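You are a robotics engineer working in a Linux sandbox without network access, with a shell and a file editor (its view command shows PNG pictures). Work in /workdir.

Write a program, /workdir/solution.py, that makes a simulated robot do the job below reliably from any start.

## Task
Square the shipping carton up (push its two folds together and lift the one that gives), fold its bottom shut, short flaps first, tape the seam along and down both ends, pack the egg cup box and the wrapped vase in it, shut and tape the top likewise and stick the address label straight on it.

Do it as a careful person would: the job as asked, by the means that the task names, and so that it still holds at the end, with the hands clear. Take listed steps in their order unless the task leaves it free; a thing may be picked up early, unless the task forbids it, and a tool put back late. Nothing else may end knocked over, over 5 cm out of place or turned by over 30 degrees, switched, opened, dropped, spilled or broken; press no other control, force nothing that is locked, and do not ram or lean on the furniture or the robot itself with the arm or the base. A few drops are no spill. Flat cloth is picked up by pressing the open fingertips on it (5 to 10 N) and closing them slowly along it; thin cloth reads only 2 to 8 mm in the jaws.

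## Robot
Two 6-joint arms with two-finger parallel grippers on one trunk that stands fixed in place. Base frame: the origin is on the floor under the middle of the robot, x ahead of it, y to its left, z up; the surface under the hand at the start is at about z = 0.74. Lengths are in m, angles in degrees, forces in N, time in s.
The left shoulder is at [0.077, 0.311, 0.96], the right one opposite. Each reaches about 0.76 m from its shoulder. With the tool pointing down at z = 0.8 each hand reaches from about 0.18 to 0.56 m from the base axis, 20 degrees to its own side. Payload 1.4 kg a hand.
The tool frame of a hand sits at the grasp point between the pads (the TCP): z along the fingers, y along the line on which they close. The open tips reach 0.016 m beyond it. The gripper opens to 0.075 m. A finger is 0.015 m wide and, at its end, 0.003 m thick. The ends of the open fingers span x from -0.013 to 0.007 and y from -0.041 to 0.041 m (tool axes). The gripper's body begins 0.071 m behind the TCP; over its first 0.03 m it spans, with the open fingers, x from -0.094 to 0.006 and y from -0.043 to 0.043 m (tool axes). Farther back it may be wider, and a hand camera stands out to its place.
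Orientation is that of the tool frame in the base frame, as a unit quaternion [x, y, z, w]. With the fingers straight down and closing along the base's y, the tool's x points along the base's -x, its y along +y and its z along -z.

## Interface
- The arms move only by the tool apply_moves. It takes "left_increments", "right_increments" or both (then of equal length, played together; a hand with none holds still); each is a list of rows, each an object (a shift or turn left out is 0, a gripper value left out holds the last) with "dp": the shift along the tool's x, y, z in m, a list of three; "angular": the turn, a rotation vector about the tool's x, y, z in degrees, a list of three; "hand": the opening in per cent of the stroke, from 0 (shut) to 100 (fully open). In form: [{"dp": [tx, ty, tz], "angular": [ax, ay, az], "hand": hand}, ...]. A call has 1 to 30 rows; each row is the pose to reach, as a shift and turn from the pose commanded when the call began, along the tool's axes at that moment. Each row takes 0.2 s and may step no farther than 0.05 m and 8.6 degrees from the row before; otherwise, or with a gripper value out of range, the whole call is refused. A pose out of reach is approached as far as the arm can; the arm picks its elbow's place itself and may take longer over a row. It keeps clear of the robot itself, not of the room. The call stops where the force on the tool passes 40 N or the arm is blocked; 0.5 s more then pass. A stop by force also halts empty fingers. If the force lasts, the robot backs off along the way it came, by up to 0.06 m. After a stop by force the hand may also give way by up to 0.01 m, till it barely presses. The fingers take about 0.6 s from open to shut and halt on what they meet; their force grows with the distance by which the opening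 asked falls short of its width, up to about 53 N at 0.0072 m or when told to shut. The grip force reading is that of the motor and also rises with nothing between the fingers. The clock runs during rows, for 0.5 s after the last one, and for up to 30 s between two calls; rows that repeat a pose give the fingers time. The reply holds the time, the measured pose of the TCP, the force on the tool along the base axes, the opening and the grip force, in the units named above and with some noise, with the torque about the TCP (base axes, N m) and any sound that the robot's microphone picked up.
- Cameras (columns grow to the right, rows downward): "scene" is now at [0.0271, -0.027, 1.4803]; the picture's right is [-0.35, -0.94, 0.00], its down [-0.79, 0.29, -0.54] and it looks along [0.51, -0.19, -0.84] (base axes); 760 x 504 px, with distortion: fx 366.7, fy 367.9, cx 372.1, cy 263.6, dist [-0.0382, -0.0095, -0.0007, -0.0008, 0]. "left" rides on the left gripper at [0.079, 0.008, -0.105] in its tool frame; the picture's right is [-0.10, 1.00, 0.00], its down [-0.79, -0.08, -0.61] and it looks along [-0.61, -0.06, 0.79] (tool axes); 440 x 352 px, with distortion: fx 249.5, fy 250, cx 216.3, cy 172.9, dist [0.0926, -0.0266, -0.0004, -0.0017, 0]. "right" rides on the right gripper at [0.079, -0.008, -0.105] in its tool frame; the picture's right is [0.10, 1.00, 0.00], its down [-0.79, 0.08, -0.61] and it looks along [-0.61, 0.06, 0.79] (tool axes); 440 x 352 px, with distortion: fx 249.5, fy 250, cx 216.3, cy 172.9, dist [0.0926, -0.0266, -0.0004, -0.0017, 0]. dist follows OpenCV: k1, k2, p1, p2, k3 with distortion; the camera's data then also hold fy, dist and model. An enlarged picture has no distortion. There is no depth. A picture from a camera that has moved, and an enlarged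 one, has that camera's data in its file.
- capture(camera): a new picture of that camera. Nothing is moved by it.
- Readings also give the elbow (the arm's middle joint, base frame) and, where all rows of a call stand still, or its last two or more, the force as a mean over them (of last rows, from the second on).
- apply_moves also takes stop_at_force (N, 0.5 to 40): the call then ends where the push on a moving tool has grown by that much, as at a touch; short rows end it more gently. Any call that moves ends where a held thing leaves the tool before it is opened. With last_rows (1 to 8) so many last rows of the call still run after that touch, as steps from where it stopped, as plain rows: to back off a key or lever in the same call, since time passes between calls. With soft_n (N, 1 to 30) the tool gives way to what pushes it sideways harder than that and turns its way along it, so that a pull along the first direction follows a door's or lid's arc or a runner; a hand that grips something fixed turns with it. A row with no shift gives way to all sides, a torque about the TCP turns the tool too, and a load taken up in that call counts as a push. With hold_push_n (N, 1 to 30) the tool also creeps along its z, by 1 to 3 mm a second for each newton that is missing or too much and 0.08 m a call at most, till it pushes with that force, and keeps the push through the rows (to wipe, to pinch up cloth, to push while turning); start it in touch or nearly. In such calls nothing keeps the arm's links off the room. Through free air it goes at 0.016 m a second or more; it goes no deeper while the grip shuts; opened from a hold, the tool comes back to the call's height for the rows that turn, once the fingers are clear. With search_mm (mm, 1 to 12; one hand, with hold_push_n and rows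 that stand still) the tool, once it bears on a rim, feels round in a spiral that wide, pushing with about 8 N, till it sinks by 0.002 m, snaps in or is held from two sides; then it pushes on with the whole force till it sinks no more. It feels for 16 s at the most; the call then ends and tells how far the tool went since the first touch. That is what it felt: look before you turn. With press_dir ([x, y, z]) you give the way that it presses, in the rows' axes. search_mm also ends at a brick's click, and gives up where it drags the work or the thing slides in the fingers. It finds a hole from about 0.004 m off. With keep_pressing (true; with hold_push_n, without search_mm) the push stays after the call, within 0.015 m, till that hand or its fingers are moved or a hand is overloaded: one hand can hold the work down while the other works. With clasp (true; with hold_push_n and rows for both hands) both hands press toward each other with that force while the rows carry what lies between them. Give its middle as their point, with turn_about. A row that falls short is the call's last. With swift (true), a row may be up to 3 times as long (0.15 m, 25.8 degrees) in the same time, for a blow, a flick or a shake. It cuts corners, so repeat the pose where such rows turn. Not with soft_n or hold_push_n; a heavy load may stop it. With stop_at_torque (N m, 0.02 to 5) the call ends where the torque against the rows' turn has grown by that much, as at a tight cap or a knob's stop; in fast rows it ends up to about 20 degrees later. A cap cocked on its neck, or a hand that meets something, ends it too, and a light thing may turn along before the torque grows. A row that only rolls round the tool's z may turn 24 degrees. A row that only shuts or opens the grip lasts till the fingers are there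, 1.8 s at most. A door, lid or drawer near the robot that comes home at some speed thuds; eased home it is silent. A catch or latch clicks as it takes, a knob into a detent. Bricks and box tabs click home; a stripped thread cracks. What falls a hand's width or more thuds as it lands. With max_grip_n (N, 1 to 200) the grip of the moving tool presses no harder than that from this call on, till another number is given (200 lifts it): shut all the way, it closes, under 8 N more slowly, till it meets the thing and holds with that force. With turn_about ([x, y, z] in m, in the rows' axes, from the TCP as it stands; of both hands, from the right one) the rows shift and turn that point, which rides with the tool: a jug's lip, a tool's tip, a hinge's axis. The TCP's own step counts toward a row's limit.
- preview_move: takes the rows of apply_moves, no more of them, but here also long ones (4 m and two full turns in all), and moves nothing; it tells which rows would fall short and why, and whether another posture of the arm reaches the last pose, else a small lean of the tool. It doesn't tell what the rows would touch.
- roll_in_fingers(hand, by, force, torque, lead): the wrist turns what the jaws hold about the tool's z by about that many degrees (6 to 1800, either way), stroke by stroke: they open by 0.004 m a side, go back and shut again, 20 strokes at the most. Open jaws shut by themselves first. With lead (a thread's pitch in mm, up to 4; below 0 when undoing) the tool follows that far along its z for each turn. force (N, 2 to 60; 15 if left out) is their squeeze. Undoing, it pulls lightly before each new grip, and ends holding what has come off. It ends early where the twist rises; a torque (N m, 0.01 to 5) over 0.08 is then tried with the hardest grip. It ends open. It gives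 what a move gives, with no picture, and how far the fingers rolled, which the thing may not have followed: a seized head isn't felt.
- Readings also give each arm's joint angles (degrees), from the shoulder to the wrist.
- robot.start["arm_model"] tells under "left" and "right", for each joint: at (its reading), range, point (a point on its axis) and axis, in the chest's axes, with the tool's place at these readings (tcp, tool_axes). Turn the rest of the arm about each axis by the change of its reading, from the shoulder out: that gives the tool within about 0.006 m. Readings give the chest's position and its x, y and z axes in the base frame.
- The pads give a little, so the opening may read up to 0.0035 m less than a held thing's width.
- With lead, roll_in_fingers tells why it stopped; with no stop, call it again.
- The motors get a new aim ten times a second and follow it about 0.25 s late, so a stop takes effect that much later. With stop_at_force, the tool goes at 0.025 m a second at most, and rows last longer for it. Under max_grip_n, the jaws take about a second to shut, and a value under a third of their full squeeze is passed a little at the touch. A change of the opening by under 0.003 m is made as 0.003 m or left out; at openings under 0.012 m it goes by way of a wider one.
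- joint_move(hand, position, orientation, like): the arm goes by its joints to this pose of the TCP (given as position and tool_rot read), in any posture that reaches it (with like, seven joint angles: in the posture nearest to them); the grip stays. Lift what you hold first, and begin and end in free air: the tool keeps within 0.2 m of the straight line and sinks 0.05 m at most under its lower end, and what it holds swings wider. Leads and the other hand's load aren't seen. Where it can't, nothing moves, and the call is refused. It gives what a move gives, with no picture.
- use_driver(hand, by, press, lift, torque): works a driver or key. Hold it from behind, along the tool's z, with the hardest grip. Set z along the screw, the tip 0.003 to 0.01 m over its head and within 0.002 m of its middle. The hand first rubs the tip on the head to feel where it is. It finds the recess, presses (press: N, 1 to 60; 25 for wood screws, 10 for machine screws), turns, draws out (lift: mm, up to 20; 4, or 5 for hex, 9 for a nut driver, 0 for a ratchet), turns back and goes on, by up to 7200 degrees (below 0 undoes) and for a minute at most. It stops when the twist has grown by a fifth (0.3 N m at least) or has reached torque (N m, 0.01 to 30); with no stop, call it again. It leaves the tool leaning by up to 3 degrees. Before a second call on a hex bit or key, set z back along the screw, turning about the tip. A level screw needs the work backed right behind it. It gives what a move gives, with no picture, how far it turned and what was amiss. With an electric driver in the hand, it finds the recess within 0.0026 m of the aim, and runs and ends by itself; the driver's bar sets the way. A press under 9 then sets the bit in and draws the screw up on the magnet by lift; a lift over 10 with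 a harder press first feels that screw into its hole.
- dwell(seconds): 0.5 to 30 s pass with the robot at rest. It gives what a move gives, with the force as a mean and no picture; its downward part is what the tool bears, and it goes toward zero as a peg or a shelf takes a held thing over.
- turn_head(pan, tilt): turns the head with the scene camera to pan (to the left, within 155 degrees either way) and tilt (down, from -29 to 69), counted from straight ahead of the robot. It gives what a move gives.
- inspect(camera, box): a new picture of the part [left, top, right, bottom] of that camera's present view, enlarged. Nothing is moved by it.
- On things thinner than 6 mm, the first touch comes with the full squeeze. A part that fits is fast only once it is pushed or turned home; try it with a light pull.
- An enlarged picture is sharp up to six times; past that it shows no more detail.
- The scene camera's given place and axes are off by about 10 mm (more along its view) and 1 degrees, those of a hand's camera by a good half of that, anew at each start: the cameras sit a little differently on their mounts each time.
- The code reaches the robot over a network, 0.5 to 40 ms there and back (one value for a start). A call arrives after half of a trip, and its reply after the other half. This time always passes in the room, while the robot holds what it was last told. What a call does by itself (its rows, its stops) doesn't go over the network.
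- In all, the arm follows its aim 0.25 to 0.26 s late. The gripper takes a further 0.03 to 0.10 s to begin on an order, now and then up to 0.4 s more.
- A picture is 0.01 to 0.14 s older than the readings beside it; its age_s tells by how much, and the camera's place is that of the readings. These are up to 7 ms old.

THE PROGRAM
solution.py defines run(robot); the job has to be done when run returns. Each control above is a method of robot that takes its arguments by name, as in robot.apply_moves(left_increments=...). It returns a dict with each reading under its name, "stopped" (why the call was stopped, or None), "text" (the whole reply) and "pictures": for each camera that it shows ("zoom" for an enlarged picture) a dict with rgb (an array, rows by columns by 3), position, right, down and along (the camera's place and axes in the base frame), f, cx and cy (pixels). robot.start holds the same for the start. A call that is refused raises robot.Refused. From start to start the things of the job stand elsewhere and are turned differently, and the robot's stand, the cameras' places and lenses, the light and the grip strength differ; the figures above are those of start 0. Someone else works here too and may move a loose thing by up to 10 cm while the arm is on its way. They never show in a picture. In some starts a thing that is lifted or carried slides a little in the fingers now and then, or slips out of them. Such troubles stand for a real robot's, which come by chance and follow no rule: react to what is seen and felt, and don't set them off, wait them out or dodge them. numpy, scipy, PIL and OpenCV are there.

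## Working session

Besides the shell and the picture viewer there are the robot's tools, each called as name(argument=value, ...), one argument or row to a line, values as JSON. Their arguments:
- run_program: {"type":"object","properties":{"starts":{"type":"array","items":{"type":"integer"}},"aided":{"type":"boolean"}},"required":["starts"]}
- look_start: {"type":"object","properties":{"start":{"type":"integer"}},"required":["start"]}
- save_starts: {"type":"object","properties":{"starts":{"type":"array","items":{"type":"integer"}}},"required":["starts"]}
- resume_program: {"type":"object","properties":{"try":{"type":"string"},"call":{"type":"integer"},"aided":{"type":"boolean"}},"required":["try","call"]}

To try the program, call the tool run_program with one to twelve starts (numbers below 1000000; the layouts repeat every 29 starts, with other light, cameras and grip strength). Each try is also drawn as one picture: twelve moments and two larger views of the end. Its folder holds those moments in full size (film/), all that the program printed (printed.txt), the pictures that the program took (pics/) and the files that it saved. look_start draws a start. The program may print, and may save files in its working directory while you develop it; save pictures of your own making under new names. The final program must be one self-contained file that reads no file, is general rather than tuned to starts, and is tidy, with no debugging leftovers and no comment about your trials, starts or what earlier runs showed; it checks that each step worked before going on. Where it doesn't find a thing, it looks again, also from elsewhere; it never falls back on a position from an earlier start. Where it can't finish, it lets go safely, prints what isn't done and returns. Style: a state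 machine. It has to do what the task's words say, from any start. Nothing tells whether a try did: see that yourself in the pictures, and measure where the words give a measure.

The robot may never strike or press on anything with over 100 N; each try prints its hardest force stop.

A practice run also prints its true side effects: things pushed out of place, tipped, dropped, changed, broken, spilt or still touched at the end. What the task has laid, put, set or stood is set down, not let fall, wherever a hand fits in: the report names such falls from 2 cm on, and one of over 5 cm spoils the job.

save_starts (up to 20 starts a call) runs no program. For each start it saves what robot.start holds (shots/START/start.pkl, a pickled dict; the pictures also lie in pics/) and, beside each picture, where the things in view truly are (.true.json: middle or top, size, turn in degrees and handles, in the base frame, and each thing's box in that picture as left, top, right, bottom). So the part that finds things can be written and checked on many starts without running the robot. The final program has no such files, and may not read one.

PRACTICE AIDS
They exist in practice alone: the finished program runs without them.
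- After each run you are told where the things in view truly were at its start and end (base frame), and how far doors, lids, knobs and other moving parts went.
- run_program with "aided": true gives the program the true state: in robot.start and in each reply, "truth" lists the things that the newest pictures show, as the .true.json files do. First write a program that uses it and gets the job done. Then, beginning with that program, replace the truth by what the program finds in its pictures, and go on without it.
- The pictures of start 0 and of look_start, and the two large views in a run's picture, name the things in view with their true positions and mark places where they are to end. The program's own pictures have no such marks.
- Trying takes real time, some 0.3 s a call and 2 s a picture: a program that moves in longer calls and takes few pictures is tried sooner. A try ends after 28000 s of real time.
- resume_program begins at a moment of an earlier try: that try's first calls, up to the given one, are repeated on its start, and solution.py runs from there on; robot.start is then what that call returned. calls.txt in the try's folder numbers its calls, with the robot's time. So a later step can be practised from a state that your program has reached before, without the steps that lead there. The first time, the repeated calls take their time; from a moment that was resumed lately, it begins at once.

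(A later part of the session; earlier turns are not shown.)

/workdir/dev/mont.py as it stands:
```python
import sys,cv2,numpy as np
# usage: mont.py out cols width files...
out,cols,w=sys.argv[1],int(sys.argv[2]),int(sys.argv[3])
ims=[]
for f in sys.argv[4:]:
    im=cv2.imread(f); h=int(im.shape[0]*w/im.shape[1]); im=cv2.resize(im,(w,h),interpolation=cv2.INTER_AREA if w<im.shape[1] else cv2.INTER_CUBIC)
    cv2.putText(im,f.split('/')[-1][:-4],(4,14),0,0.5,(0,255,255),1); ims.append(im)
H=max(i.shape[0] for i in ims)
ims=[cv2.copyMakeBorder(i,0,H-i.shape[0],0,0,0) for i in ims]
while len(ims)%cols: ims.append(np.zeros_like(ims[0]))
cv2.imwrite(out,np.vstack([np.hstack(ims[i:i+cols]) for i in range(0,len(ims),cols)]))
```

```bash
cd /workdir; cat dev/src/48_eyes.py
```

```text
# ------------------------------------------------------------------------------ finding things

class Eyes:
    """Takes pictures and finds the things of the job in them."""

    TILT = 57
    PANS = (0, 20, -20)

    def __init__(self, rig):
        self.rig, self.pan, self.backdrop = rig, None, None
        self.lenses = {name: (shot["f"], shot["cx"], shot["cy"], *shot["rgb"].shape[1::-1])
                       for name, shot in rig.robot.start["pictures"].items()}
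        self.mounts, self.grey = {name: np.zeros(6) for name in self.lenses}, None

    def picture(self, arm=None, box=None):
        """A picture from the head or from a hand, whose camera changes its exposure all the time."""
        camera = arm.name if arm else "scene"
        box = box or [0, 0, *self.lenses[camera][3:]]
        shot = self.rig.call("inspect", camera=camera, box=box)["pictures"]["zoom"]
        if self.grey is None:
            self.grey = table_grey(shot["rgb"])
        picture = Picture(shot, table_grey(shot["rgb"]) if arm else self.grey, arm)
        picture.place(self.mounts[camera])
        if not arm:
            picture.hide(link for arm in self.rig.arms for link in arm.links())
        return picture

    def overview(self, pan=0):
        if pan != self.pan:
            self.rig.call("turn_head", pan=pan, tilt=self.TILT)
        picture = self.picture()
        self.pan, self.head = pan, picture.given
        return picture

    def look(self, point, size):
        """An enlarged picture from the head, `size` wide at the point."""
        f, cx, cy, width, height = self.lenses["scene"]
        x, y, z = (point - self.head[0]) @ self.head[1]
        half = min(size * f / z / width, 1) * np.array([width, height]) / 2
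        middle = np.clip([cx + f * x / z, cy + f * y / z], half, [width, height] - half)
        return self.picture(box=[int(value) for value in (*(middle - half), *(middle + half))])

    def search(self, name, guesses, measure):
        """Try the guesses that an overview gives, turning the head if none of them holds."""
        for pan in self.PANS:
            for guess in itertools.islice(guesses(self.overview(pan)), 3):
                found = measure(guess)
                if found:
                    if pan:
                        self.overview()
                    return found
        self.overview()
        raise Trouble(f"the {name} is not to be seen")

    @staticmethod
    def patches(picture, mask, high, length, width):
        """The patches on the table that are of about this size, the likeliest first."""
        def misfit(blob):
            return abs(np.log(max(blob.length, 1e-3) / length)) + abs(np.log(max(blob.width, 1e-3) / width))

        return sorted((blob for blob in picture.blobs(mask, TABLE + high)
                       if 0.1 < blob.centre[0] < 1 and abs(blob.centre[1]) < 0.8 and misfit(blob) < 1),
                      key=misfit)

    # The carton

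    def card(self, picture):
        score = picture.coloured(BROWN)
        if self.backdrop and not picture.arm:
            score[picture.borrow(*self.backdrop)] = 0
        return score

    def note_backdrop(self, flat):
        """Remember what else is brown, so that it is not taken for the carton."""
        picture = self.overview()
        other = (picture.coloured(BROWN) > 0) > cv2.dilate(picture.outline(flat.shape()), disc(4))
        self.backdrop = picture.matrix, cv2.dilate(other.astype(np.uint8), disc(3))

    def measure_tube(self, guess, free=True):
        picture = self.look(guess.centre + 0.04 * Z, 0.7)
        score, fits = self.card(picture), []
        for angle in (guess.angle, 2, 45, 85) if free else (guess.angle,):
            fits.append(picture.fit(score, lambda *values: Tube(*values).shape(),
                                    (*guess.point[:2], guess.yaw, angle), (0.03, 0.03, 10, 15 if free else 0.1)))
        fit = max(fits, key=lambda fit: fit.fill - fit.spill - (not -10 < fit.values[3] < 130))
        if fit.fill < 0.9 or fit.spill > 0.15 or not -10 < fit.values[3] < 130:
            return None
        tube = Tube(*fit.values)
        return tube if free else self.right_way_round(picture, tube)

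    @staticmethod
    def right_way_round(picture, flat):
        """The slits between the flaps of a flat carton show which fold is which."""
        def slit(along):
            across = np.r_[np.linspace(-0.11, -0.065, 12), np.linspace(0.065, 0.11, 12)]
            values = picture.sample(picture.value, np.array(
                [[flat.at(along + step, side, 0.011) for side in across]
                 for step in np.linspace(-0.01, 0.01, 21)]))
            return np.mean(1 - values.min(0) / np.median(values, axis=0))

        if slit(SHORT) > slit(LONG):
            return flat
        return Tube(*flat.at(LONG + SHORT)[:2], wrap(flat.yaw + 180))

    def find_flat(self):
        def guesses(picture):
            for blob in self.patches(picture, self.card(picture) > 0, 0.007, 0.345, 0.25):
                yield Tube(*(blob.centre - 0.17 * heading(blob.yaw))[:2], blob.yaw)

        return self.search("flat carton", guesses, lambda guess: self.measure_tube(guess, free=False))

    def find_tube(self, guess):
        """The lying carton, however far it is open."""
        def guesses(picture):
            for blob in self.patches(picture, self.card(picture) > 0, 0.05, 0.33, 0.3):
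                yield Tube(*(guess.point + blob.centre - guess.centre)[:2], guess.yaw, guess.angle)

        return self.measure_tube(guess) or self.search("carton", guesses, self.measure_tube)

    def measure_box(self, guess):
        def box(x, y, yaw, skew, *flaps):
            return Box(x, y, yaw, guess.high, skew, flaps)

        picture = self.look(guess.at(up=0.11), 0.62)
        score = self.card(picture)
        if min(guess.flaps) > 65:
            score[(self.paper(picture, guess.point) > 0) & (picture.outline(guess.shape()) > 0)] = 0
        fit = picture.fit(score, lambda *values: box(*values, guess.skew, *guess.flaps).shape(),
                          (*guess.point[:2], guess.yaw), (0.03, 0.03, 15))
        fit = picture.fit(score, lambda *values: box(*values).shape(),
                          (*fit.values, guess.skew, *guess.flaps), (0.006, 0.006, 4, 3, 14, 14, 14, 14))
        return box(*fit.values) if fit.fill > 0.85 and fit.spill < 0.15 else None

    def find_box(self, guess):
        def guesses(picture):
            for blob in self.patches(picture, self.card(picture) > 0, guess.high / 2, 0.26, 0.22)[:1]:
                for turn in (0, 45, -45):
                    yield Box(*blob.centre[:2], guess.yaw + turn, guess.high, guess.skew, guess.flaps)

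        return self.measure_box(guess) or self.search("standing carton", guesses, self.measure_box)

    # The wares, the label and the tape gun

    @staticmethod
    def wrapping(picture, ware):
        """Where the ware's colour is; in a hand camera's glare, pink keeps a blush and mint turns white."""
        score = picture.coloured(ware.colour)
        if picture.arm:
            washed = ramp(picture.blush / 9 - 1) * (-0.5 if ware == VASE else 1)
            score = np.where(picture.glare, washed, score)
        if ware == VASE:
            score[picture.coloured(BROWN) > -0.5] = 0
        return score

    def item_guesses(self, picture, ware):
        mask = (self.wrapping(picture, ware) > 0) & (picture.coloured(ware.colour) > -1)
        mask = cv2.morphologyEx(mask.astype(np.uint8), cv2.MORPH_OPEN, disc(2))
        if ware == VASE:
            reach = 0.028 * picture.scale(picture.on_plane(np.array(picture.shape[::-1]) / 2, TABLE))
            band = (picture.coloured(BROWN) > -0.5) & (cv2.dilate(mask, disc(reach)) > 0)
            mask = cv2.morphologyEx(mask | band, cv2.MORPH_CLOSE, disc(2))
        for blob in self.patches(picture, mask, 0.025, ware.size[0] + 0.01, ware.size[1] + 0.015):
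            yield Item(ware, *blob.centre[:2], blob.yaw)

    def measure_item(self, guess, picture=None):
        ware = guess.ware
        picture = picture or self.look(guess.centre, 0.35)
        score = self.wrapping(picture, ware)
        fit = max((picture.fit(score, lambda *values: Item(ware, *values).shape(),
                               (*guess.point[:2], guess.yaw + turn), (0.015, 0.015, 20), prior=3)
                   for turn in (0, 60, -60)), key=lambda fit: fit.fill - fit.spill)
        return Item(ware, *fit.values) if fit.fill > 0.72 and fit.spill < 0.2 else None

    def find_item(self, ware):
        return self.search(ware.name, lambda picture: self.item_guesses(picture, ware), self.measure_item)

    def item_under(self, arm, guess):
        """The item as the camera of a hand above it sees it, or None."""
        picture = self.picture(arm)
        for guess in itertools.chain([guess], self.item_guesses(picture, guess.ware)):
            found = self.measure_item(guess, picture)
            if found:
                return found
        return None

    def look_in(self, box):
        """A picture of the carton, and the mask of its mouth when it is open."""
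        picture = self.look(box.at(up=0.08), 0.4)
        mouth = cuboid(box.at(up=Box.ON_BOTTOM + FLAP), rot(Z, box.yaw), (LONG, SHORT, 0))
        return picture, picture.outline([mouth]) > 0

    def stands_open(self, box):
        """Whether the head looks into the carton's shade, not onto a shut end."""
        picture, mouth = self.look_in(box)
        return np.median(picture.value[mouth]) < 0.78

    def shows_inside(self, ware, box):
        """Whether this ware is seen in the shade of the open carton."""
        picture, mouth = self.look_in(box)
        shaded = picture.coloured(ware.colour._replace(value=0.25)) > 0
        area = (mouth & shaded).sum() / picture.scale(box.at(up=0.05)) ** 2
        return area > 0.07 * ware.size[0] * ware.size[1]

    def tape_depth(self, box):
        """How far down the carton's near end the tape reaches."""
        depths, edge = np.arange(0.014, 0.062, 0.002), box.at(-LONG / 2 - 0.002, 0, box.high)
        picture = self.look(edge - 0.04 * Z, 0.3)
        left, middle, right = picture.sample(picture.saturation, np.array(
            [[[edge + (across + step) * box.ey - depth * Z for step in np.linspace(-0.01, 0.01, 9)]
              for depth in depths] for across in (0.046, 0, -0.046)])).mean(2)
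        return min(depths[middle - (left + right) / 2 < 0.1], default=depths[-1])

    @staticmethod
    def paper(picture, point):
        score = np.maximum(picture.white(), picture.coloured(RED))
        return cv2.morphologyEx(score, cv2.MORPH_CLOSE, disc(0.007 * picture.scale(point)))

    def measure_label(self, guess, picture=None):
        picture, high = picture or self.look(guess.centre, 0.3), guess.centre[2] - TABLE
        fit = picture.fit(self.paper(picture, guess.centre), lambda *values: Label(*values, high).shape(),
                          (*guess.point[:2], guess.yaw), (0.015, 0.015, 10), prior=3)
        if fit.fill < (0.7 if picture.arm else 0.88) or fit.spill > 0.2:
            return None
        label = Label(*fit.values, high)
        near, far = picture.sample(picture.coloured(RED), np.array(
            [[label.at(along, across, high) for across in np.linspace(-0.032, 0.032, 17)]
             for along in (-0.05, 0.05)])).mean(1)
        return label if far > near else Label(*label.point[:2], wrap(label.yaw + 180), high)

    def find_label(self):
        def guesses(picture):
            mask = self.paper(picture, np.array([0.45, 0, TABLE])) > 0
            for blob in self.patches(picture, mask, Label.ON_FEEDER, Label.LENGTH, Label.WIDTH):
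                yield Label(*blob.centre[:2], blob.yaw)

        return self.search("label", guesses, self.measure_label)

    def label_in_hand(self, arm, roll):
        """How the hand, rolled by `roll`, holds the label, or None if it is not seen there."""
        middle = arm.at(TIP + 0.04 * Z)
        picture = self.look(middle, 0.28)
        fit = picture.fit(self.paper(picture, middle), lambda *values: HeldLabel(roll, *values).shape(arm),
                          (0, HeldLabel.DEEP, 0, 10), (0.008, 0.005, 5, 10), prior=3)
        return HeldLabel(roll, *fit.values) if fit.fill > 0.6 and fit.spill < 0.4 else None

    def measure_gun(self, guess, picture=None):
        picture = picture or self.look(guess.at(0.05, 0, 0.04), 0.5)
        fit = picture.fit(picture.coloured(RED), lambda *values: Gun(*values).shape(),
                          (*guess.point[:2], guess.yaw), (0.015, 0.015, 8), prior=3)
        return Gun(*fit.values) if fit.fill > 0.8 and fit.spill < 0.25 else None

    def find_gun(self):
        def guesses(picture):
            score = picture.coloured(RED)
            for hub in self.patches(picture, score > 0, Gun.MIDDLE + 0.025, 0.076, 0.076):
                yield max((Gun(*hub.centre[:2], yaw) for yaw in range(-180, 180, 6)),
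                          key=lambda gun: (score * picture.outline(gun.shape())).sum())

        return self.search("tape gun", guesses, self.measure_gun)

    def gun_in_hand(self, arm, guess):
        """How the hand holds the tape gun, or None if it is not seen there."""
        picture = self.look(arm.at(guess.origin / 2), 0.45)
        fit = max((picture.fit(picture.coloured(VIVID_RED), lambda *values: HeldGun(*values).shape(arm),
                               np.add(guess.values, (0, 0, swing)), (0.015, 0.005, 6), prior=10)
                   for swing in (0, -8, 8)), key=lambda fit: fit.fill - fit.spill)
        return HeldGun(*fit.values) if fit.fill > 0.4 and fit.spill < 0.25 else None


class Calibration:
    """Works out how the cameras sit on their mounts and how far the arms are off their readings.

    It uses the rim of the flat carton as all three cameras see it, and the shut fingertips.
    """

    SPREADS = np.r_[0.01, 0.01, 0.015, 1, 1, 1, 0.03, 0.03, 5,
                    np.tile([0.005, 0.005, 0.007, 0.6, 0.6, 0.6,
                             0.2, 0.3, 0.5, 3, 2, 2.5, 0.003, 0.003, 0.0015], 2)]
    # Points on the rim of the upper face (along, across, up), and the way out from each.
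    RIM, OUT = np.array(
        [[(along, side * 0.123, 0.0074 + min(along, SHORT) * sin(2)), side * Y]
         for side in (-1, 1) for along in np.linspace(0.02, 0.32, 10)]
        + [[(0.17 + side * (0.172 if abs(across) < 0.05 else 0.168), across, 0.01 + side * 0.0025), side * X]
           for side in (-1, 1) for across in (-0.11, -0.09, -0.07, -0.03, 0, 0.03, 0.07, 0.09, 0.11)]
    ).transpose(1, 0, 2)

    def __init__(self, eyes, flat):
        self.eyes, self.guess, self.views, self.rims, self.tips = eyes, flat, [], [], []

    def add_carton(self, picture):
        card = self.eyes.card(picture)
        face = (card > 0) & (picture.outline(self.guess.shape()) > 0)
        if face.any():
            lit = ramp(10 * picture.value / np.median(picture.value[face]) - 7.5)
            self.views.append((picture, np.where(picture.hidden, 0, np.minimum(card, lit))))

    def add_tip(self, picture, arm):
        offset = finger_offset(picture, arm)
        if offset is not None:
            self.tips.append((picture, arm, arm.reading, picture.project(arm.at(TIP)) + offset))

    def trace(self, picture, score, reach):
        """Which points of the rim show within this reach of their place, and at which pixels."""
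        axes, steps = rot(Z, self.flat.yaw), np.arange(-reach, reach, 0.0005)
        lines = self.flat.point + (self.RIM[:, None] + steps[:, None] * self.OUT[:, None]) @ axes.T
        found = {}
        for index, profile in enumerate(picture.sample(score, lines)):
            edge = np.argmax(np.cumsum(profile))
            if (12 <= edge < len(steps) - 12 and profile[edge - 12:edge - 5].min() > 0.5
                    and profile[edge + 6:edge + 13].max() < -0.5):
                found[index] = picture.project(lines[index, edge:edge + 2].mean(0))
        return picture, list(found), np.reshape(list(found.values()), (-1, 2))

    def apply(self, steps):
        """Set these errors, and give how far the sightings are then off, in millimetres."""
        values, mounts = steps * self.SPREADS, self.eyes.mounts
        mounts["scene"] = values[:6]
        for arm, own in zip(self.eyes.rig.arms, values[9:].reshape(2, -1)):
            mounts[arm.name] = own[:6]
            arm.calibrate(own[6:12], own[12:])
        for picture in {sighting[0] for sighting in self.views + self.tips}:
            picture.place(mounts[picture.arm.name if picture.arm else "scene"])
        self.flat = Tube(*(values[6:9] + (*self.guess.point[:2], self.guess.yaw)))
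        misses = [[]]
        for picture, indices, pixels in self.rims:
            seen = picture.on_plane(pixels, TABLE + self.RIM[indices, 2:]) - self.flat.point
            misses.append(((seen @ rot(Z, self.flat.yaw) - self.RIM[indices]) * self.OUT[indices]).sum(1))
        for picture, arm, reading, pixel in self.tips:
            position, axes = arm.true_pose(reading)
            tip = position + axes @ TIP
            misses.append((picture.project(tip) - pixel) / picture.scale(tip))
        return 1000 * np.concatenate(misses)

    def solve(self):
        """Apply the errors that fit best; False, with none applied, if the sightings disagree."""
        def residuals(steps):
            misses = self.apply(steps)
            return np.r_[misses / (1 + (misses / 2) ** 2) ** 0.3, steps]

        steps = none = np.zeros(len(self.SPREADS))
        self.apply(steps)
        for reach in (0.06, 0.02, 0.012):
            self.rims = [self.trace(picture, score, reach) for picture, score in self.views]
            steps = least_squares(residuals, steps, diff_step=1e-4, ftol=1e-4).x
            misses = np.abs(self.apply(steps))
        good = (sum(len(indices) > 12 for _, indices, _ in self.rims) >= 3 and len(self.tips) >= 4
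                and np.percentile(misses, 80) < 3)
        if not good:
            self.apply(none)
        return good
```

```bash
cd /workdir; cat dev/src/90_job.py
```

```text
# ----------------------------------------------------------------------------- the state machine

class State(enum.Enum):
    SURVEY = "find the things"
    CLEAR = "move the wares out of the way"
    DRAW_IN = "draw the flat carton into place"
    OPEN_UP = "push the carton open"
    SQUARE = "square the carton"
    STAND_UP = "stand the carton up"
    FOLD_SHORT = "fold the short flaps"
    FOLD_LONG = "fold the long flaps"
    REACH_GUN = "get the tape gun within reach"
    TAKE_GUN = "take the tape gun"
    SET_GUN = "set the tape gun on the carton"
    TAPE_UP = "tape up the far end"
    TAPE_ALONG = "tape along the seam"
    TAPE_OVER = "tape over the near edge"
    TAPE_DOWN = "tape down the near end"
    CUT_TAPE = "cut the tape"
    CHECK_TAPE = "check the taped seam"
    LAY_GUN = "lay the tape gun down"
    TURN_OVER = "turn the carton over"
    FETCH = "pick up a ware"
    PACK = "pack a ware"
    TAKE_LABEL = "take the label"
    STICK_LABEL = "lay the label on the carton"
    RUB_LABEL = "press the label down"
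    TIDY = "put the tape gun back"
    DONE = "finish"


class Step(enum.Enum):
    SQUARE = "squaring the carton up"
    BOTTOM = "shutting and taping its bottom"
    PACK = "packing the wares"
    TOP = "shutting and taping its top"
    LABEL = "sticking the label on straight"
    TIDY = "putting the tape gun back"


class Job:
    """One method for each state: it looks, acts, checks the outcome and names the next state.

    The states from FOLD_SHORT to LAY_GUN are run twice, for the bottom and for the top.
    """

    VISITS = 12
    TIED_BY_TAPE = (State.TAPE_UP, State.TAPE_ALONG, State.TAPE_OVER, State.TAPE_DOWN, State.CUT_TAPE)
    AFTER_TROUBLE = {State.OPEN_UP: State.SQUARE, **dict.fromkeys((State.TAKE_GUN, *TIED_BY_TAPE), State.REACH_GUN)}
    PARKING = ((0.31, 0.58, 40), (0.42, 0.49, 40))
    TAPING_PLACE = Placed(0.445, -0.005, -24)

    def __init__(self, robot):
        self.rig = Rig(robot)
        self.eyes = Eyes(self.rig)
        self.state, self.visits, self.bottom_up = State.SURVEY, collections.Counter(), True
        self.to_do, self.parked, self.unpacked = list(Step), {}, []
        self.tube = self.box = self.grasp = self.taping = self.label_roll = None
        self.gun = self.gun_home = self.held = self.feeder = self.trouble = None

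    def tries(self):
        return self.visits[self.state, self.bottom_up]

    def step(self):
        self.visits[self.state, self.bottom_up] += 1
        try:
            self.state, self.trouble = getattr(self, self.state.name.lower())(), None
        except Trouble as trouble:
            self.trouble = trouble
            print(f"Trouble while trying to {self.state.value}: {trouble}.")
            for _ in range(3):
                with contextlib.suppress(Trouble):
                    self.recover()
                    break

    def recover(self):
        """Get ready to try the state again; while tape ties the gun to the carton, stay on it."""
        self.rig.ease()
        if self.state in self.TIED_BY_TAPE and self.rig.right.weight:
            self.taping.hold_again()
            return
        self.state = self.AFTER_TROUBLE.get(self.state, self.state)
        self.rig.withdraw()

    def give_up(self):
        """Lay down what the hands carry and bring them clear."""
        rig = self.rig
        print(f"Could not {self.state.value}.")
        with contextlib.suppress(Trouble):
            if self.state in self.TIED_BY_TAPE:
                self.taping.lift_off()
            self.put_gun_down(homeward=True)
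        with contextlib.suppress(Trouble):
            if rig.left.weight:
                set_down(rig, self.grasp, self.parking_for(self.grasp.ware))
        with contextlib.suppress(Trouble):
            rig.ease()
            rig.withdraw()

    # Making room and squaring up

    def survey(self):
        rig, eyes = self.rig, self.eyes
        rig.aside()
        if not calibrate(rig, eyes, eyes.find_flat()) and self.tries() < 2:
            return State.SURVEY
        rig.aside()
        self.tube = eyes.find_flat()
        eyes.note_backdrop(self.tube)
        self.gun_home = eyes.find_gun()
        self.feeder = Feeder(eyes.find_label())
        return State.CLEAR

    def parking_for(self, ware):
        return Item(ware, *self.PARKING[[*self.parked, ware].index(ware)])

    def pick_up(self, item):
        """Lift the item; if it lies too awkwardly for that, only slide it nearer and say no."""
        self.grasp = take_hold(self.rig, self.eyes, item)
        if self.grasp.firm:
            lift(self.rig, self.grasp)
        else:
            draw_nearer(self.rig)
        return self.grasp.firm

    def clear(self):
        rig, eyes = self.rig, self.eyes
        if not rig.left.weight:
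            items = [seek(rig, eyes, ware) for ware in (EGG_BOX, VASE) if ware not in self.parked]
            if not self.pick_up(min(items, key=lambda item: norm(item.point - rig.left.base))):
                return State.CLEAR
        place = self.parking_for(self.grasp.ware)
        set_down(rig, self.grasp, place)
        seen = eyes.item_under(rig.left, place) or seek(rig, eyes, place.ware)
        if norm(seen.point - place.point) > 0.03:
            raise Trouble(f"the {place.ware.name} is not where it was laid")
        self.parked[place.ware] = seen
        if len(self.parked) < 2:
            return State.CLEAR
        rig.rest()
        return State.DRAW_IN

    def draw_in(self):
        to = np.array([0.42, max(0.08, self.feeder.left_edge + 0.26), TABLE])
        for _ in range(8):
            self.tube = flat = self.eyes.find_flat()
            turn, far = wrap(-90 - flat.yaw), norm(to - flat.centre)
            if abs(turn) < 4 and far < 0.015:
                return State.OPEN_UP
            drag_flat(self.rig, flat, to, 0 if far > 0.04 and abs(turn) > 25 else np.clip(turn, -45, 45))
        return State.DRAW_IN

    def open_up(self):
        flat = self.tube
        self.tube = Tube(*flat.at(-0.014)[:2], flat.yaw, 55)
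        pop_open(self.rig, flat, (0.008, 0.007, 0.009)[(self.tries() - 1) % 3])
        return State.SQUARE

    def square(self):
        rig, eyes = self.rig, self.eyes
        self.tube = eyes.find_tube(self.tube)
        if self.tube.angle > 80:
            return State.STAND_UP
        if self.tube.angle < 25:
            return State.DRAW_IN
        to = Tube(self.tube.point[0], max(0.125, self.feeder.left_edge + 0.29), -90, self.tube.angle)
        if self.tube.point[1] > to.point[1] + 0.03:
            shove(rig, self.tube, to)
            self.tube = eyes.find_tube(to)
        set_square(rig, self.tube, 25)
        self.tube = Tube(*self.tube.at(-0.012)[:2], self.tube.yaw, 88)
        return State.SQUARE

    def stand_up(self):
        rig, eyes = self.rig, self.eyes
        self.box = Box(0.4, 0, -90, Box.ON_FLAPS, self.tube.angle - 90)
        if self.tries() == 1 or not eyes.measure_box(self.box):
            self.tube = eyes.find_tube(self.tube)
            stand_up(rig, self.tube, self.box)
        self.box = eyes.find_box(self.box)
        self.to_do.remove(Step.SQUARE)
        return State.FOLD_SHORT

    # Shutting and taping

    def bring(self, place, slide, *more):
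        """Slide the standing carton to this place, unless it is there."""
        for _ in range(3):
            self.box = self.eyes.find_box(self.box)
            if self.box.near(place, 0.018, 5):
                return
            before, self.box = self.box, self.box.changed(place)
            slide(self.rig, before, place, *more)
        self.box = self.eyes.find_box(self.box)

    def fold_short(self):
        self.bring(Placed(0.412, 0.005, -90), swivel)
        reached = fold_short_flaps(self.rig, self.box, 15)
        self.box = self.box.changed(flaps=(90, 90, 0, 0))
        return State.FOLD_LONG if reached > 125 else State.FOLD_SHORT

    def fold_long(self):
        if self.box.flaps[3] < 25:
            self.bring(self.TAPING_PLACE, swivel)
        else:
            self.bring(self.TAPING_PLACE, swing, 3)
        self.box = self.box.changed(flaps=(90, 90, 30, 30))
        short = fold_long_flaps(self.rig, self.box, 10)
        self.box = self.eyes.find_box(self.box.changed(flaps=(90, 90, 53, 53)))
        return State.REACH_GUN if short < 0.02 and min(self.box.flaps[2:]) > 35 else State.FOLD_LONG

    def look_at_gun(self):
        """Find the lying gun; where someone else has moved it, its home moves along."""
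        self.rig.aside(self.rig.right)
        before, self.gun, home = self.gun, self.eyes.find_gun(), self.gun_home
        if isinstance(self.trouble, GunMoved):
            self.gun_home = Gun(*(home.point + self.gun.point - before.point)[:2],
                                home.yaw + self.gun.yaw - before.yaw)
        self.rig.rest(self.rig.right)

    def reach_gun(self):
        if not self.rig.right.weight:
            self.look_at_gun()
            if not handle_tilt(self.rig.right, self.gun):
                coax_gun(self.rig, self.eyes, self.gun, self.feeder)
                return State.REACH_GUN
        return State.TAKE_GUN

    def take_gun(self):
        rig = self.rig
        if not rig.right.weight:
            self.held = HeldGun()
            lift_gun(rig, self.eyes, self.gun)
        self.held = self.eyes.gun_in_hand(rig.right, self.held) or self.held
        if not -12 < self.held.values[2] < 11.5 and self.tries() < 6:
            self.put_gun_down()
            return State.REACH_GUN
        return State.SET_GUN

    def put_gun_down(self, homeward=False):
        """Lay the gun where it was taken, or as near to its home as the hand can lay it."""
        arm = self.rig.right
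        if arm.weight:
            self.held = self.eyes.gun_in_hand(arm, self.held) or self.held
            wanted = self.gun_home if homeward else self.gun
            lay_gun(self.rig, self.held, *laying_place(arm, self.held, wanted, self.feeder))

    def set_gun(self):
        rig, eyes = self.rig, self.eyes
        if not rig.right.weight:
            return State.REACH_GUN
        self.box = eyes.find_box(self.box)
        if not self.box.near(self.TAPING_PLACE, 0.028, 8) and self.tries() < 4:
            self.put_gun_down()
            self.bring(self.TAPING_PLACE, swing, 3)
            return State.REACH_GUN
        self.taping = Taping(rig, self.box, self.held)
        self.taping.approach()
        self.held = self.taping.held = eyes.gun_in_hand(rig.right, self.held) or self.held
        self.taping.find_the_end()
        return State.TAPE_UP

    def tape_up(self):
        self.taping.up_the_end()
        return State.TAPE_ALONG

    def tape_along(self):
        self.taping.along_the_seam()
        return State.TAPE_OVER

    def tape_over(self):
        self.taping.over_the_edge()
        return State.TAPE_DOWN

    def tape_down(self):
        self.taping.down_the_end()
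        return State.CUT_TAPE

    def cut_tape(self):
        if not self.trouble:
            self.taping.cut()
        return State.CHECK_TAPE

    def check_tape(self):
        if not self.trouble:
            self.taping.lift_off()
        self.box = self.eyes.find_box(self.box.changed(flaps=(90, 90, 75, 75)))
        depth, enough = self.eyes.tape_depth(self.box), 0.05 if self.tries() == 1 else 0.032
        if min(self.box.flaps[2:]) < 72 or not self.taping.whole or depth < enough:
            return State.SET_GUN
        self.box = self.box.changed(flaps=(90, 90, 90, 90))
        self.to_do.remove(Step.BOTTOM if self.bottom_up else Step.TOP)
        return State.LAY_GUN

    def lay_gun(self):
        self.put_gun_down(homeward=not self.bottom_up)
        return State.TURN_OVER if self.bottom_up else State.TAKE_LABEL

    # Packing and finishing

    def turn_over(self):
        self.box = self.eyes.find_box(self.box)
        if self.eyes.stands_open(self.box):
            self.box, self.bottom_up = Box(*self.box.point[:2], self.box.yaw, Box.ON_BOTTOM), False
            return State.FETCH
        self.bring(Placed(0.43, np.clip(self.feeder.left_edge + 0.305, 0.14, 0.165), 20), swing, 3)
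        turn_over(self.rig, self.box)
        return State.TURN_OVER

    def fetch(self):
        rig, eyes = self.rig, self.eyes
        rig.rest(rig.left)
        self.box = eyes.find_box(self.box)
        self.unpacked = [ware for ware in self.parked if not eyes.shows_inside(ware, self.box)]
        if not self.unpacked:
            self.to_do.remove(Step.PACK)
            return State.FOLD_SHORT
        ware = self.unpacked[-1]
        item, self.parked[ware] = self.parked[ware] or seek(rig, eyes, ware), None
        return State.PACK if self.pick_up(item) else State.FETCH

    def pack(self):
        if self.rig.left.weight:
            self.box = self.eyes.find_box(self.box)
            lay_in(self.rig, self.grasp, self.box, -1 if len(self.unpacked) > 1 else 1)
        return State.FETCH

    def take_label(self):
        rig, eyes = self.rig, self.eyes
        self.bring(Placed(0.45, 0.02, 22), swing, 4.5)
        rig.aside(rig.right)
        label = eyes.find_label()
        rig.rest(rig.right)
        if norm(label.point - self.box.point) < 0.15:
            return State.RUB_LABEL
        self.label_roll = peel_label(rig, eyes, label)
        return State.STICK_LABEL

    def label_place(self):
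        return Label(*self.box.at(0, -0.017)[:2], self.box.yaw, self.box.high + 0.001)

    def stick_label(self):
        rig = self.rig
        rig.fly({rig.right: Goal([0.3, 0.02, 1.04], aim(70, 0, self.label_roll), at=TIP)})
        held = self.eyes.label_in_hand(rig.right, self.label_roll)
        if held:
            lay_label(rig, self.label_place(), held)
        rig.rest()
        return State.RUB_LABEL

    def rub_label(self):
        rig, eyes = self.rig, self.eyes
        self.box = eyes.find_box(self.box)
        label = eyes.measure_label(self.label_place())
        if not label:
            return State.TAKE_LABEL
        for along in (0.04, 0, -0.04):
            press_on(rig, label, along)
            let_up(rig)
        rig.rest(rig.left)
        if abs(wrap(label.yaw - self.box.yaw, 180)) < 8:
            self.to_do.remove(Step.LABEL)
        return State.TIDY

    def tidy(self):
        self.look_at_gun()
        rig, eyes, gun = self.rig, self.eyes, self.gun
        shift, turn = self.gun_home.centre - gun.centre, wrap(self.gun_home.yaw - gun.yaw)
        if norm(shift) < 0.033 and abs(turn) <= 23:
            self.to_do.remove(Step.TIDY)
            return State.DONE
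        if abs(turn) > 23 and turn_gun(rig, eyes, gun, turn):
            return State.TIDY
        if turn < -23 or shift @ unit(gun.point - rig.right.base) < -0.01:
            gun_nearer(rig, eyes, gun, 0.03)
        else:
            gun_farther(rig, eyes, gun, shift, turn)
        return State.TIDY


def run(robot):
    job = Job(robot)
    while job.state is not State.DONE and job.tries() < Job.VISITS:
        job.step()
    if job.state is not State.DONE:
        job.give_up()
    print(f"Not done: {', '.join(step.value for step in job.to_do)}." if job.to_do else "The job is done.")
```

```bash
cd /workdir; cat dev/src/80_label.py; cat dev/record.py; cat dev/off.py; ls runs/131_start1017 runs/131_start1017/pics
```

```text
# ---------------------------------------------------------------------------- skills: the label

def under_label(width, roll, deep=HeldLabel.DEEP):
    """The point of the lower finger on which the label's edge lies."""
    return np.array([0, -width / 2 * np.sign(roll), 0.016 - deep])


def raised(far_end, place, angle):
    """Where the crease beside the fingers is, with the label's far end down and the rest raised."""
    return far_end - 2 * Label.STRIP * (cos(angle) * place.ex - sin(angle) * Z)


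def peel_label(rig, eyes, label):
    """Lift the label's overhanging end with one finger, pinch it and peel the rest off the feeder.

    Tells which way the hand is rolled.
    """
    arm = rig.right
    crease = label.centre - Label.STRIP / 2 * label.ex

    def edge(angle, back=0.0, up=0.0, width=0.042):
        point = crease - Label.STRIP * (cos(angle) * label.ex - sin(angle) * Z) - back * label.ex + up * Z
        return {arm: Goal(point, aim(label.yaw, pitch, roll), width, at=under_label(width, roll))}

    def room(pitch, roll):
        return min(arm.room(label.centre - 0.07 * label.ex + up * Z, aim(label.yaw, pitch, roll)) for up in (0, 0.09))

    pitch, roll = max(itertools.product((40, 45, 50, 55), (90, -90)),
                      key=lambda pose: min(room(*pose), 12) - abs(pose[0] - 43) / 5 - pose[1] / 900)
    rig.fly(edge(0, 0, 0.09))
    seen = eyes.measure_label(label, eyes.picture(arm))
    if not seen or not seen.near(label, 0.02, 8):
        raise Trouble("the label is no longer there")
    rig.move(edge(0, 0.022, 0.02))
    rig.settle(arm)
    rig.track(edge(0, 0.02, -0.005), edge(0, 0, -0.005), speed=0.04)
    rig.settle(arm, within=0.002)
    rig.track(*[edge(pitch * part) for part in (0.33, 0.66, 0.9)], speed=0.03)
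    rig.move(*[edge(pitch * 0.9, width=width) for width in (0.03, 0.02, 0.01, 0)], speed=0.02, max_grip_n=20)
    rig.wait(1)
    far_end = label.centre + (Label.LENGTH / 2 + 0.004) * label.ex
    rig.move(*[{arm: Goal(raised(far_end, label, angle), at=HeldLabel(roll).crease)} for angle in (15, 30, 45)],
             speed=0.04)
    rig.go(arm, arm.aimed() + 0.06 * Z, speed=0.08)
    return roll


def lay_label(rig, place, held):
    """Lay the label down from its far end on, pin it with the left hand and let go of it."""
    right = rig.right

    def lowered(angle, up=0.0):
        far_end = place.centre + (Label.LENGTH / 2 - 0.003 * angle / 45) * place.ex
        return {right: Goal(raised(far_end, place, angle) + up * Z, aim(place.yaw, 35, held.roll) @ held.twist.T,
                            at=held.crease)}

    rig.move(lowered(45, 0.06), by_joints=True)
    rig.track(lowered(45, 0.012), speed=0.06)
    rig.settle(right, within=0.002)
    rig.track(lowered(45), lowered(30, -0.002), lowered(15, -0.004), lowered(0, -0.003), speed=0.03)
    press_on(rig, place, 0.035)
    tip = right.aimed(TIP)
    rig.move(*[{right: Goal(tip, width=width, at=under_label(width, held.roll, 0))}
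               for width in (0.008, 0.016, 0.024)], speed=0.03, max_grip_n=200)
    rig.go(right, right.aimed() - 0.035 * place.ex + 0.005 * Z, speed=0.03)
    rig.go(right, right.aimed() - 0.02 * place.ex + 0.08 * Z)
    rig.rest(right)
    let_up(rig)


def press_on(rig, label, along):
    """Press the left fingertips on the label, this far from its middle."""
    arm, point = rig.left, label.centre + along * label.ex
    rig.fly({arm: Goal(point + 0.03 * Z, aim(label.yaw - 55, 55), 0, at=TIP)})
    rig.settle(arm, within=0.005)
    rig.move({arm: Goal(point, at=TIP)}, {arm: Goal(point, push=-6 * Z, at=TIP)}, speed=0.04)


def let_up(rig):
    arm = rig.left
    rig.move({arm: Goal(at=TIP)}, {arm: Goal(arm.aimed() + 0.035 * Z)})


"replay a harness run and save every outermost Eyes call with its replies"
import sys,os,copy,pickle; sys.path.insert(0,'/workdir/dev'); os.chdir('/workdir/tmp/rp')
import prog,exp,harness
from prog import *
run=sys.argv[1]; B=[]; depth=[0]; calls=[]
Rig.heard=lambda s,x:5
oc=Rig.call
def call(s,name,**k):
    r=oc(s,name,**k)
    if depth[0]: calls.append((name,{a:b for a,b in r.items() if a!='truth'}))
    elif name=='inspect': s.last_shot=r['pictures']['zoom']
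    return r
Rig.call=call
def wrapit(name):
    f=getattr(Eyes,name)
    def g(self,*a):
        if depth[0]: return f(self,*a)
        rob=self.rig.robot; self.rig.robot=None; shot=self.rig.__dict__.pop('last_shot',None)
        hand=[x for x in a if isinstance(x,Picture)]
        state=pickle.dumps((self,[x for x in a if not isinstance(x,Picture)])); self.rig.robot=rob
        calls.clear(); depth[0]=1
        try: r=f(self,*a)
        finally: depth[0]=0
        if hand: calls.append(('inspect',{'pictures':{'zoom':shot}}))
        B.append(dict(run=run,n=rob.n,name=name,state=state,calls=list(calls),hand=hand and hand[0].arm.name,result=r)); return r
    setattr(Eyes,name,g)
for n in 'find_flat find_tube find_box find_item item_under find_label measure_label label_in_hand find_gun measure_gun gun_in_hand stands_open shows_inside tape_depth'.split(): wrapit(n)
exp.CFG['away']=0
try: exp.run(harness.Replay('/workdir/runs/'+run))
except Exception as e: import traceback; traceback.print_exc()
pickle.dump(B,open(f'/workdir/tmp/eyes_{run}.pkl','wb')); print(run,len(B),collections.Counter(b['name'] for b in B))
"offline: rebuild the Picture of a call of a run"
import sys,glob,pickle; sys.path.insert(0,'/workdir/dev')
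from prog import *
from harness import *
import exp
def load(run,ck=None):
    f=sorted(glob.glob(f'/workdir/runs/{ck or run}/ck*.state'))[-1]; k,n,T,job=exp.Loose(open(f,'rb')).load()
    return job,replies(f'/workdir/runs/{run}')
def pic(job,R,n,arm=None):
    for name,m,r in R:
        if m<=n and 'left_position' in r:
            for a in job.rig.arms: a.read(r)
        if m==n: shot=r['pictures']['zoom']
    arm=arm and getattr(job.rig,arm); cam=arm.name if arm else 'scene'
    p=Picture(shot,table_grey(shot['rgb']) if arm else (job.eyes.greys['scene'] if hasattr(job.eyes,'greys') else job.eyes.grey),arm); p.place(job.eyes.mounts[cam]); p.rgb=shot['rgb']
    if not arm: p.hide(l for a in job.rig.arms for l in a.links())
    return p
def show(p,score,shape=None,to='/workdir/tmp/c.png'):
    a=p.rgb[:,:,::-1].copy(); b=cv2.cvtColor(((score+1)*127).astype(np.uint8),cv2.COLOR_GRAY2BGR)
    if shape is not None:
        c,_=cv2.findContours(p.outline(shape),cv2.RETR_EXTERNAL,cv2.CHAIN_APPROX_NONE)
        for i in(a,b): cv2.drawContours(i,c,-1,(0,255,0),1)
    im=np.hstack([a,b])
    if to: cv2.imwrite(to,im)
    return im
def surveyed(run):
    "job after a replayed survey"
    import os
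    f=f'/workdir/tmp/sv_{run}.pkl'
    if not os.path.exists(f):
        job=Job(Replay(f'/workdir/runs/{run}')); job.step(); job.rig.robot=None; pickle.dump(job,open(f,'wb'))
    return pickle.load(open(f,'rb')),replies(f'/workdir/runs/{run}')
runs/131_start1017:
calls.txt
film
film.png
pics
printed.txt
solution.py

runs/131_start1017/pics:
000_left.json
000_left.png
000_right.json
000_right.png
000_scene.json
000_scene.png
003_zoom.json
003_zoom.png
004_zoom.json
004_zoom.png
005_zoom.json
005_zoom.png
008_zoom.json
008_zoom.png
010_zoom.json
010_zoom.png
014_zoom.json
014_zoom.png
017_zoom.json
017_zoom.png
021_zoom.json
021_zoom.png
022_zoom.json
022_zoom.png
024_zoom.json
024_zoom.png
025_zoom.json
025_zoom.png
027_zoom.json
027_zoom.png
028_zoom.json
028_zoom.png
031_zoom.json
031_zoom.png
032_zoom.json
032_zoom.png
037_zoom.json
037_zoom.png
038_zoom.json
038_zoom.png
039_zoom.json
039_zoom.png
040_zoom.json
040_zoom.png
041_zoom.json
041_zoom.png
042_zoom.json
042_zoom.png
044_zoom.json
044_zoom.png
047_zoom.json
047_zoom.png
049_zoom.json
049_zoom.png
056_zoom.json
056_zoom.png
057_zoom.json
057_zoom.png
058_zoom.json
058_zoom.png
061_zoom.json
061_zoom.png
063_zoom.json
063_zoom.png
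067_zoom.json
067_zoom.png
070_zoom.json
070_zoom.png
074_zoom.json
074_zoom.png
075_zoom.json
075_zoom.png
077_zoom.json
077_zoom.png
078_zoom.json
078_zoom.png
080_zoom.json
080_zoom.png
081_zoom.json
081_zoom.png
084_zoom.json
084_zoom.png
085_zoom.json
085_zoom.png
090_zoom.json
090_zoom.png
091_zoom.json
091_zoom.png
092_zoom.json
092_zoom.png
093_zoom.json
093_zoom.png
094_zoom.json
094_zoom.png
095_zoom.json
095_zoom.png
097_zoom.json
097_zoom.png
100_zoom.json
100_zoom.png
102_zoom.json
102_zoom.png
109_zoom.json
109_zoom.png
110_zoom.json
110_zoom.png
111_zoom.json
111_zoom.png
114_zoom.json
114_zoom.png
116_zoom.json
116_zoom.png
120_zoom.json
120_zoom.png
122_zoom.json
122_zoom.png
126_zoom.json
126_zoom.png
127_zoom.json
127_zoom.png
129_zoom.json
129_zoom.png
130_zoom.json
130_zoom.png
132_zoom.json
132_zoom.png
133_zoom.json
133_zoom.png
135_zoom.json
135_zoom.png
136_zoom.json
136_zoom.png
141_zoom.json
141_zoom.png
142_zoom.json
142_zoom.png
143_zoom.json
143_zoom.png
144_zoom.json
144_zoom.png
145_zoom.json
145_zoom.png
146_zoom.json
146_zoom.png
149_zoom.json
149_zoom.png
151_zoom.json
151_zoom.png
153_zoom.json
153_zoom.png
160_zoom.json
160_zoom.png
161_zoom.json
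161_zoom.png
162_zoom.json
162_zoom.png
164_zoom.json
164_zoom.png
167_zoom.json
167_zoom.png
170_zoom.json
170_zoom.png
173_zoom.json
173_zoom.png
176_zoom.json
176_zoom.png
177_zoom.json
177_zoom.png
179_zoom.json
179_zoom.png
180_zoom.json
180_zoom.png
183_zoom.json
183_zoom.png
184_zoom.json
184_zoom.png
186_zoom.json
186_zoom.png
187_zoom.json
187_zoom.png
192_zoom.json
192_zoom.png
193_zoom.json
193_zoom.png
194_zoom.json
194_zoom.png
195_zoom.json
195_zoom.png
196_zoom.json
196_zoom.png
197_zoom.json
197_zoom.png
199_zoom.json
199_zoom.png
201_zoom.json
201_zoom.png
203_zoom.json
203_zoom.png
210_zoom.json
210_zoom.png
211_zoom.json
211_zoom.png
212_zoom.json
212_zoom.png
214_zoom.json
214_zoom.png
216_zoom.json
216_zoom.png
220_zoom.json
220_zoom.png
222_zoom.json
222_zoom.png
226_zoom.json
226_zoom.png
227_zoom.json
227_zoom.png
229_zoom.json
229_zoom.png
230_zoom.json
230_zoom.png
232_zoom.json
232_zoom.png
233_zoom.json
233_zoom.png
235_zoom.json
235_zoom.png
236_zoom.json
236_zoom.png
241_zoom.json
241_zoom.png
242_zoom.json
242_zoom.png
243_zoom.json
243_zoom.png
244_zoom.json
244_zoom.png
245_zoom.json
245_zoom.png
246_zoom.json
246_zoom.png
248_zoom.json
248_zoom.png
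250_zoom.json
250_zoom.png
252_zoom.json
252_zoom.png
259_zoom.json
259_zoom.png
260_zoom.json
260_zoom.png
261_zoom.json
261_zoom.png
263_zoom.json
263_zoom.png
265_zoom.json
265_zoom.png
269_zoom.json
269_zoom.png
271_zoom.json
271_zoom.png
274_zoom.json
274_zoom.png
275_zoom.json
275_zoom.png
277_zoom.json
277_zoom.png
278_zoom.json
278_zoom.png
280_zoom.json
280_zoom.png
281_zoom.json
281_zoom.png
284_zoom.json
284_zoom.png
285_zoom.json
285_zoom.png
289_zoom.json
289_zoom.png
290_zoom.json
290_zoom.png
291_zoom.json
291_zoom.png
292_zoom.json
292_zoom.png
293_zoom.json
293_zoom.png
294_zoom.json
294_zoom.png
296_zoom.json
296_zoom.png
298_zoom.json
298_zoom.png
301_zoom.json
301_zoom.png
307_zoom.json
307_zoom.png
308_zoom.json
308_zoom.png
309_zoom.json
309_zoom.png
311_zoom.json
311_zoom.png
313_zoom.json
313_zoom.png
317_zoom.json
317_zoom.png
319_zoom.json
319_zoom.png
322_zoom.json
322_zoom.png
323_zoom.json
323_zoom.png
325_zoom.json
325_zoom.png
326_zoom.json
326_zoom.png
328_zoom.json
328_zoom.png
329_zoom.json
329_zoom.png
332_zoom.json
332_zoom.png
333_zoom.json
333_zoom.png
337_zoom.json
337_zoom.png
338_zoom.json
338_zoom.png
339_zoom.json
339_zoom.png
340_zoom.json
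340_zoom.png
341_zoom.json
341_zoom.png
342_zoom.json
342_zoom.png
344_zoom.json
344_zoom.png
346_zoom.json
346_zoom.png
348_zoom.json
348_zoom.png
355_zoom.json
355_zoom.png
356_zoom.json
356_zoom.png
357_zoom.json
357_zoom.png
359_zoom.json
359_zoom.png
361_zoom.json
361_zoom.png
364_zoom.json
364_zoom.png
367_zoom.json
367_zoom.png
370_zoom.json
370_zoom.png
371_zoom.json
371_zoom.png
373_zoom.json
373_zoom.png
374_zoom.json
374_zoom.png
376_zoom.json
376_zoom.png
377_zoom.json
377_zoom.png
379_zoom.json
379_zoom.png
380_zoom.json
380_zoom.png
385_zoom.json
385_zoom.png
386_zoom.json
386_zoom.png
387_zoom.json
387_zoom.png
388_zoom.json
388_zoom.png
389_zoom.json
389_zoom.png
390_zoom.json
390_zoom.png
392_zoom.json
392_zoom.png
394_zoom.json
394_zoom.png
396_zoom.json
396_zoom.png
402_zoom.json
402_zoom.png
403_zoom.json
403_zoom.png
404_zoom.json
404_zoom.png
406_zoom.json
406_zoom.png
409_zoom.json
409_zoom.png
412_zoom.json
412_zoom.png
414_zoom.json
414_zoom.png
417_zoom.json
417_zoom.png
418_zoom.json
418_zoom.png
420_zoom.json
420_zoom.png
421_zoom.json
421_zoom.png
423_zoom.json
423_zoom.png
424_zoom.json
424_zoom.png
426_zoom.json
426_zoom.png
427_zoom.json
427_zoom.png
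432_zoom.json
432_zoom.png
433_zoom.json
433_zoom.png
434_zoom.json
434_zoom.png
435_zoom.json
435_zoom.png
436_zoom.json
436_zoom.png
437_zoom.json
437_zoom.png
439_zoom.json
439_zoom.png
441_zoom.json
441_zoom.png
443_zoom.json
443_zoom.png
449_zoom.json
449_zoom.png
450_zoom.json
450_zoom.png
451_zoom.json
451_zoom.png
453_zoom.json
453_zoom.png
456_zoom.json
456_zoom.png
459_zoom.json
459_zoom.png
461_zoom.json
461_zoom.png
464_zoom.json
464_zoom.png
465_zoom.json
465_zoom.png
467_zoom.json
467_zoom.png
468_zoom.json
468_zoom.png
470_zoom.json
470_zoom.png
471_zoom.json
471_zoom.png
473_zoom.json
473_zoom.png
474_zoom.json
474_zoom.png
479_zoom.json
479_zoom.png
480_zoom.json
480_zoom.png
481_zoom.json
481_zoom.png
482_zoom.json
482_zoom.png
483_zoom.json
483_zoom.png
484_zoom.json
484_zoom.png
486_zoom.json
486_zoom.png
488_zoom.json
488_zoom.png
490_zoom.json
490_zoom.png
496_zoom.json
496_zoom.png
497_zoom.json
497_zoom.png
498_zoom.json
498_zoom.png
500_zoom.json
500_zoom.png
502_zoom.json
502_zoom.png
506_zoom.json
506_zoom.png
508_zoom.json
508_zoom.png
511_zoom.json
511_zoom.png
512_zoom.json
512_zoom.png
514_zoom.json
514_zoom.png
515_zoom.json
515_zoom.png
517_zoom.json
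517_zoom.png
518_zoom.json
518_zoom.png
520_zoom.json
520_zoom.png
521_zoom.json
521_zoom.png
526_zoom.json
526_zoom.png
527_zoom.json
527_zoom.png
528_zoom.json
528_zoom.png
529_zoom.json
529_zoom.png
530_zoom.json
530_zoom.png
531_zoom.json
531_zoom.png
533_zoom.json
533_zoom.png
535_zoom.json
535_zoom.png
537_zoom.json
537_zoom.png
543_zoom.json
543_zoom.png
544_zoom.json
544_zoom.png
545_zoom.json
545_zoom.png
547_zoom.json
547_zoom.png
549_zoom.json
549_zoom.png
552_zoom.json
552_zoom.png
555_zoom.json
555_zoom.png
558_zoom.json
558_zoom.png
559_zoom.json
559_zoom.png
561_zoom.json
561_zoom.png
562_zoom.json
562_zoom.png
564_zoom.json
564_zoom.png
565_zoom.json
565_zoom.png
567_zoom.json
567_zoom.png
568_zoom.json
568_zoom.png
572_zoom.json
572_zoom.png
573_zoom.json
573_zoom.png
574_zoom.json
574_zoom.png
575_zoom.json
575_zoom.png
576_zoom.json
576_zoom.png
577_zoom.json
577_zoom.png
579_zoom.json
579_zoom.png
581_zoom.json
581_zoom.png
583_zoom.json
583_zoom.png
```

```bash
cd /workdir; python3 dev/mont.py tmp/c.png 2 760 runs/131_start1017/pics/039_zoom.png runs/131_start1017/pics/042_zoom.png runs/131_start1017/pics/044_zoom.png runs/131_start1017/pics/008_zoom.png
```

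```text
(no output)
```

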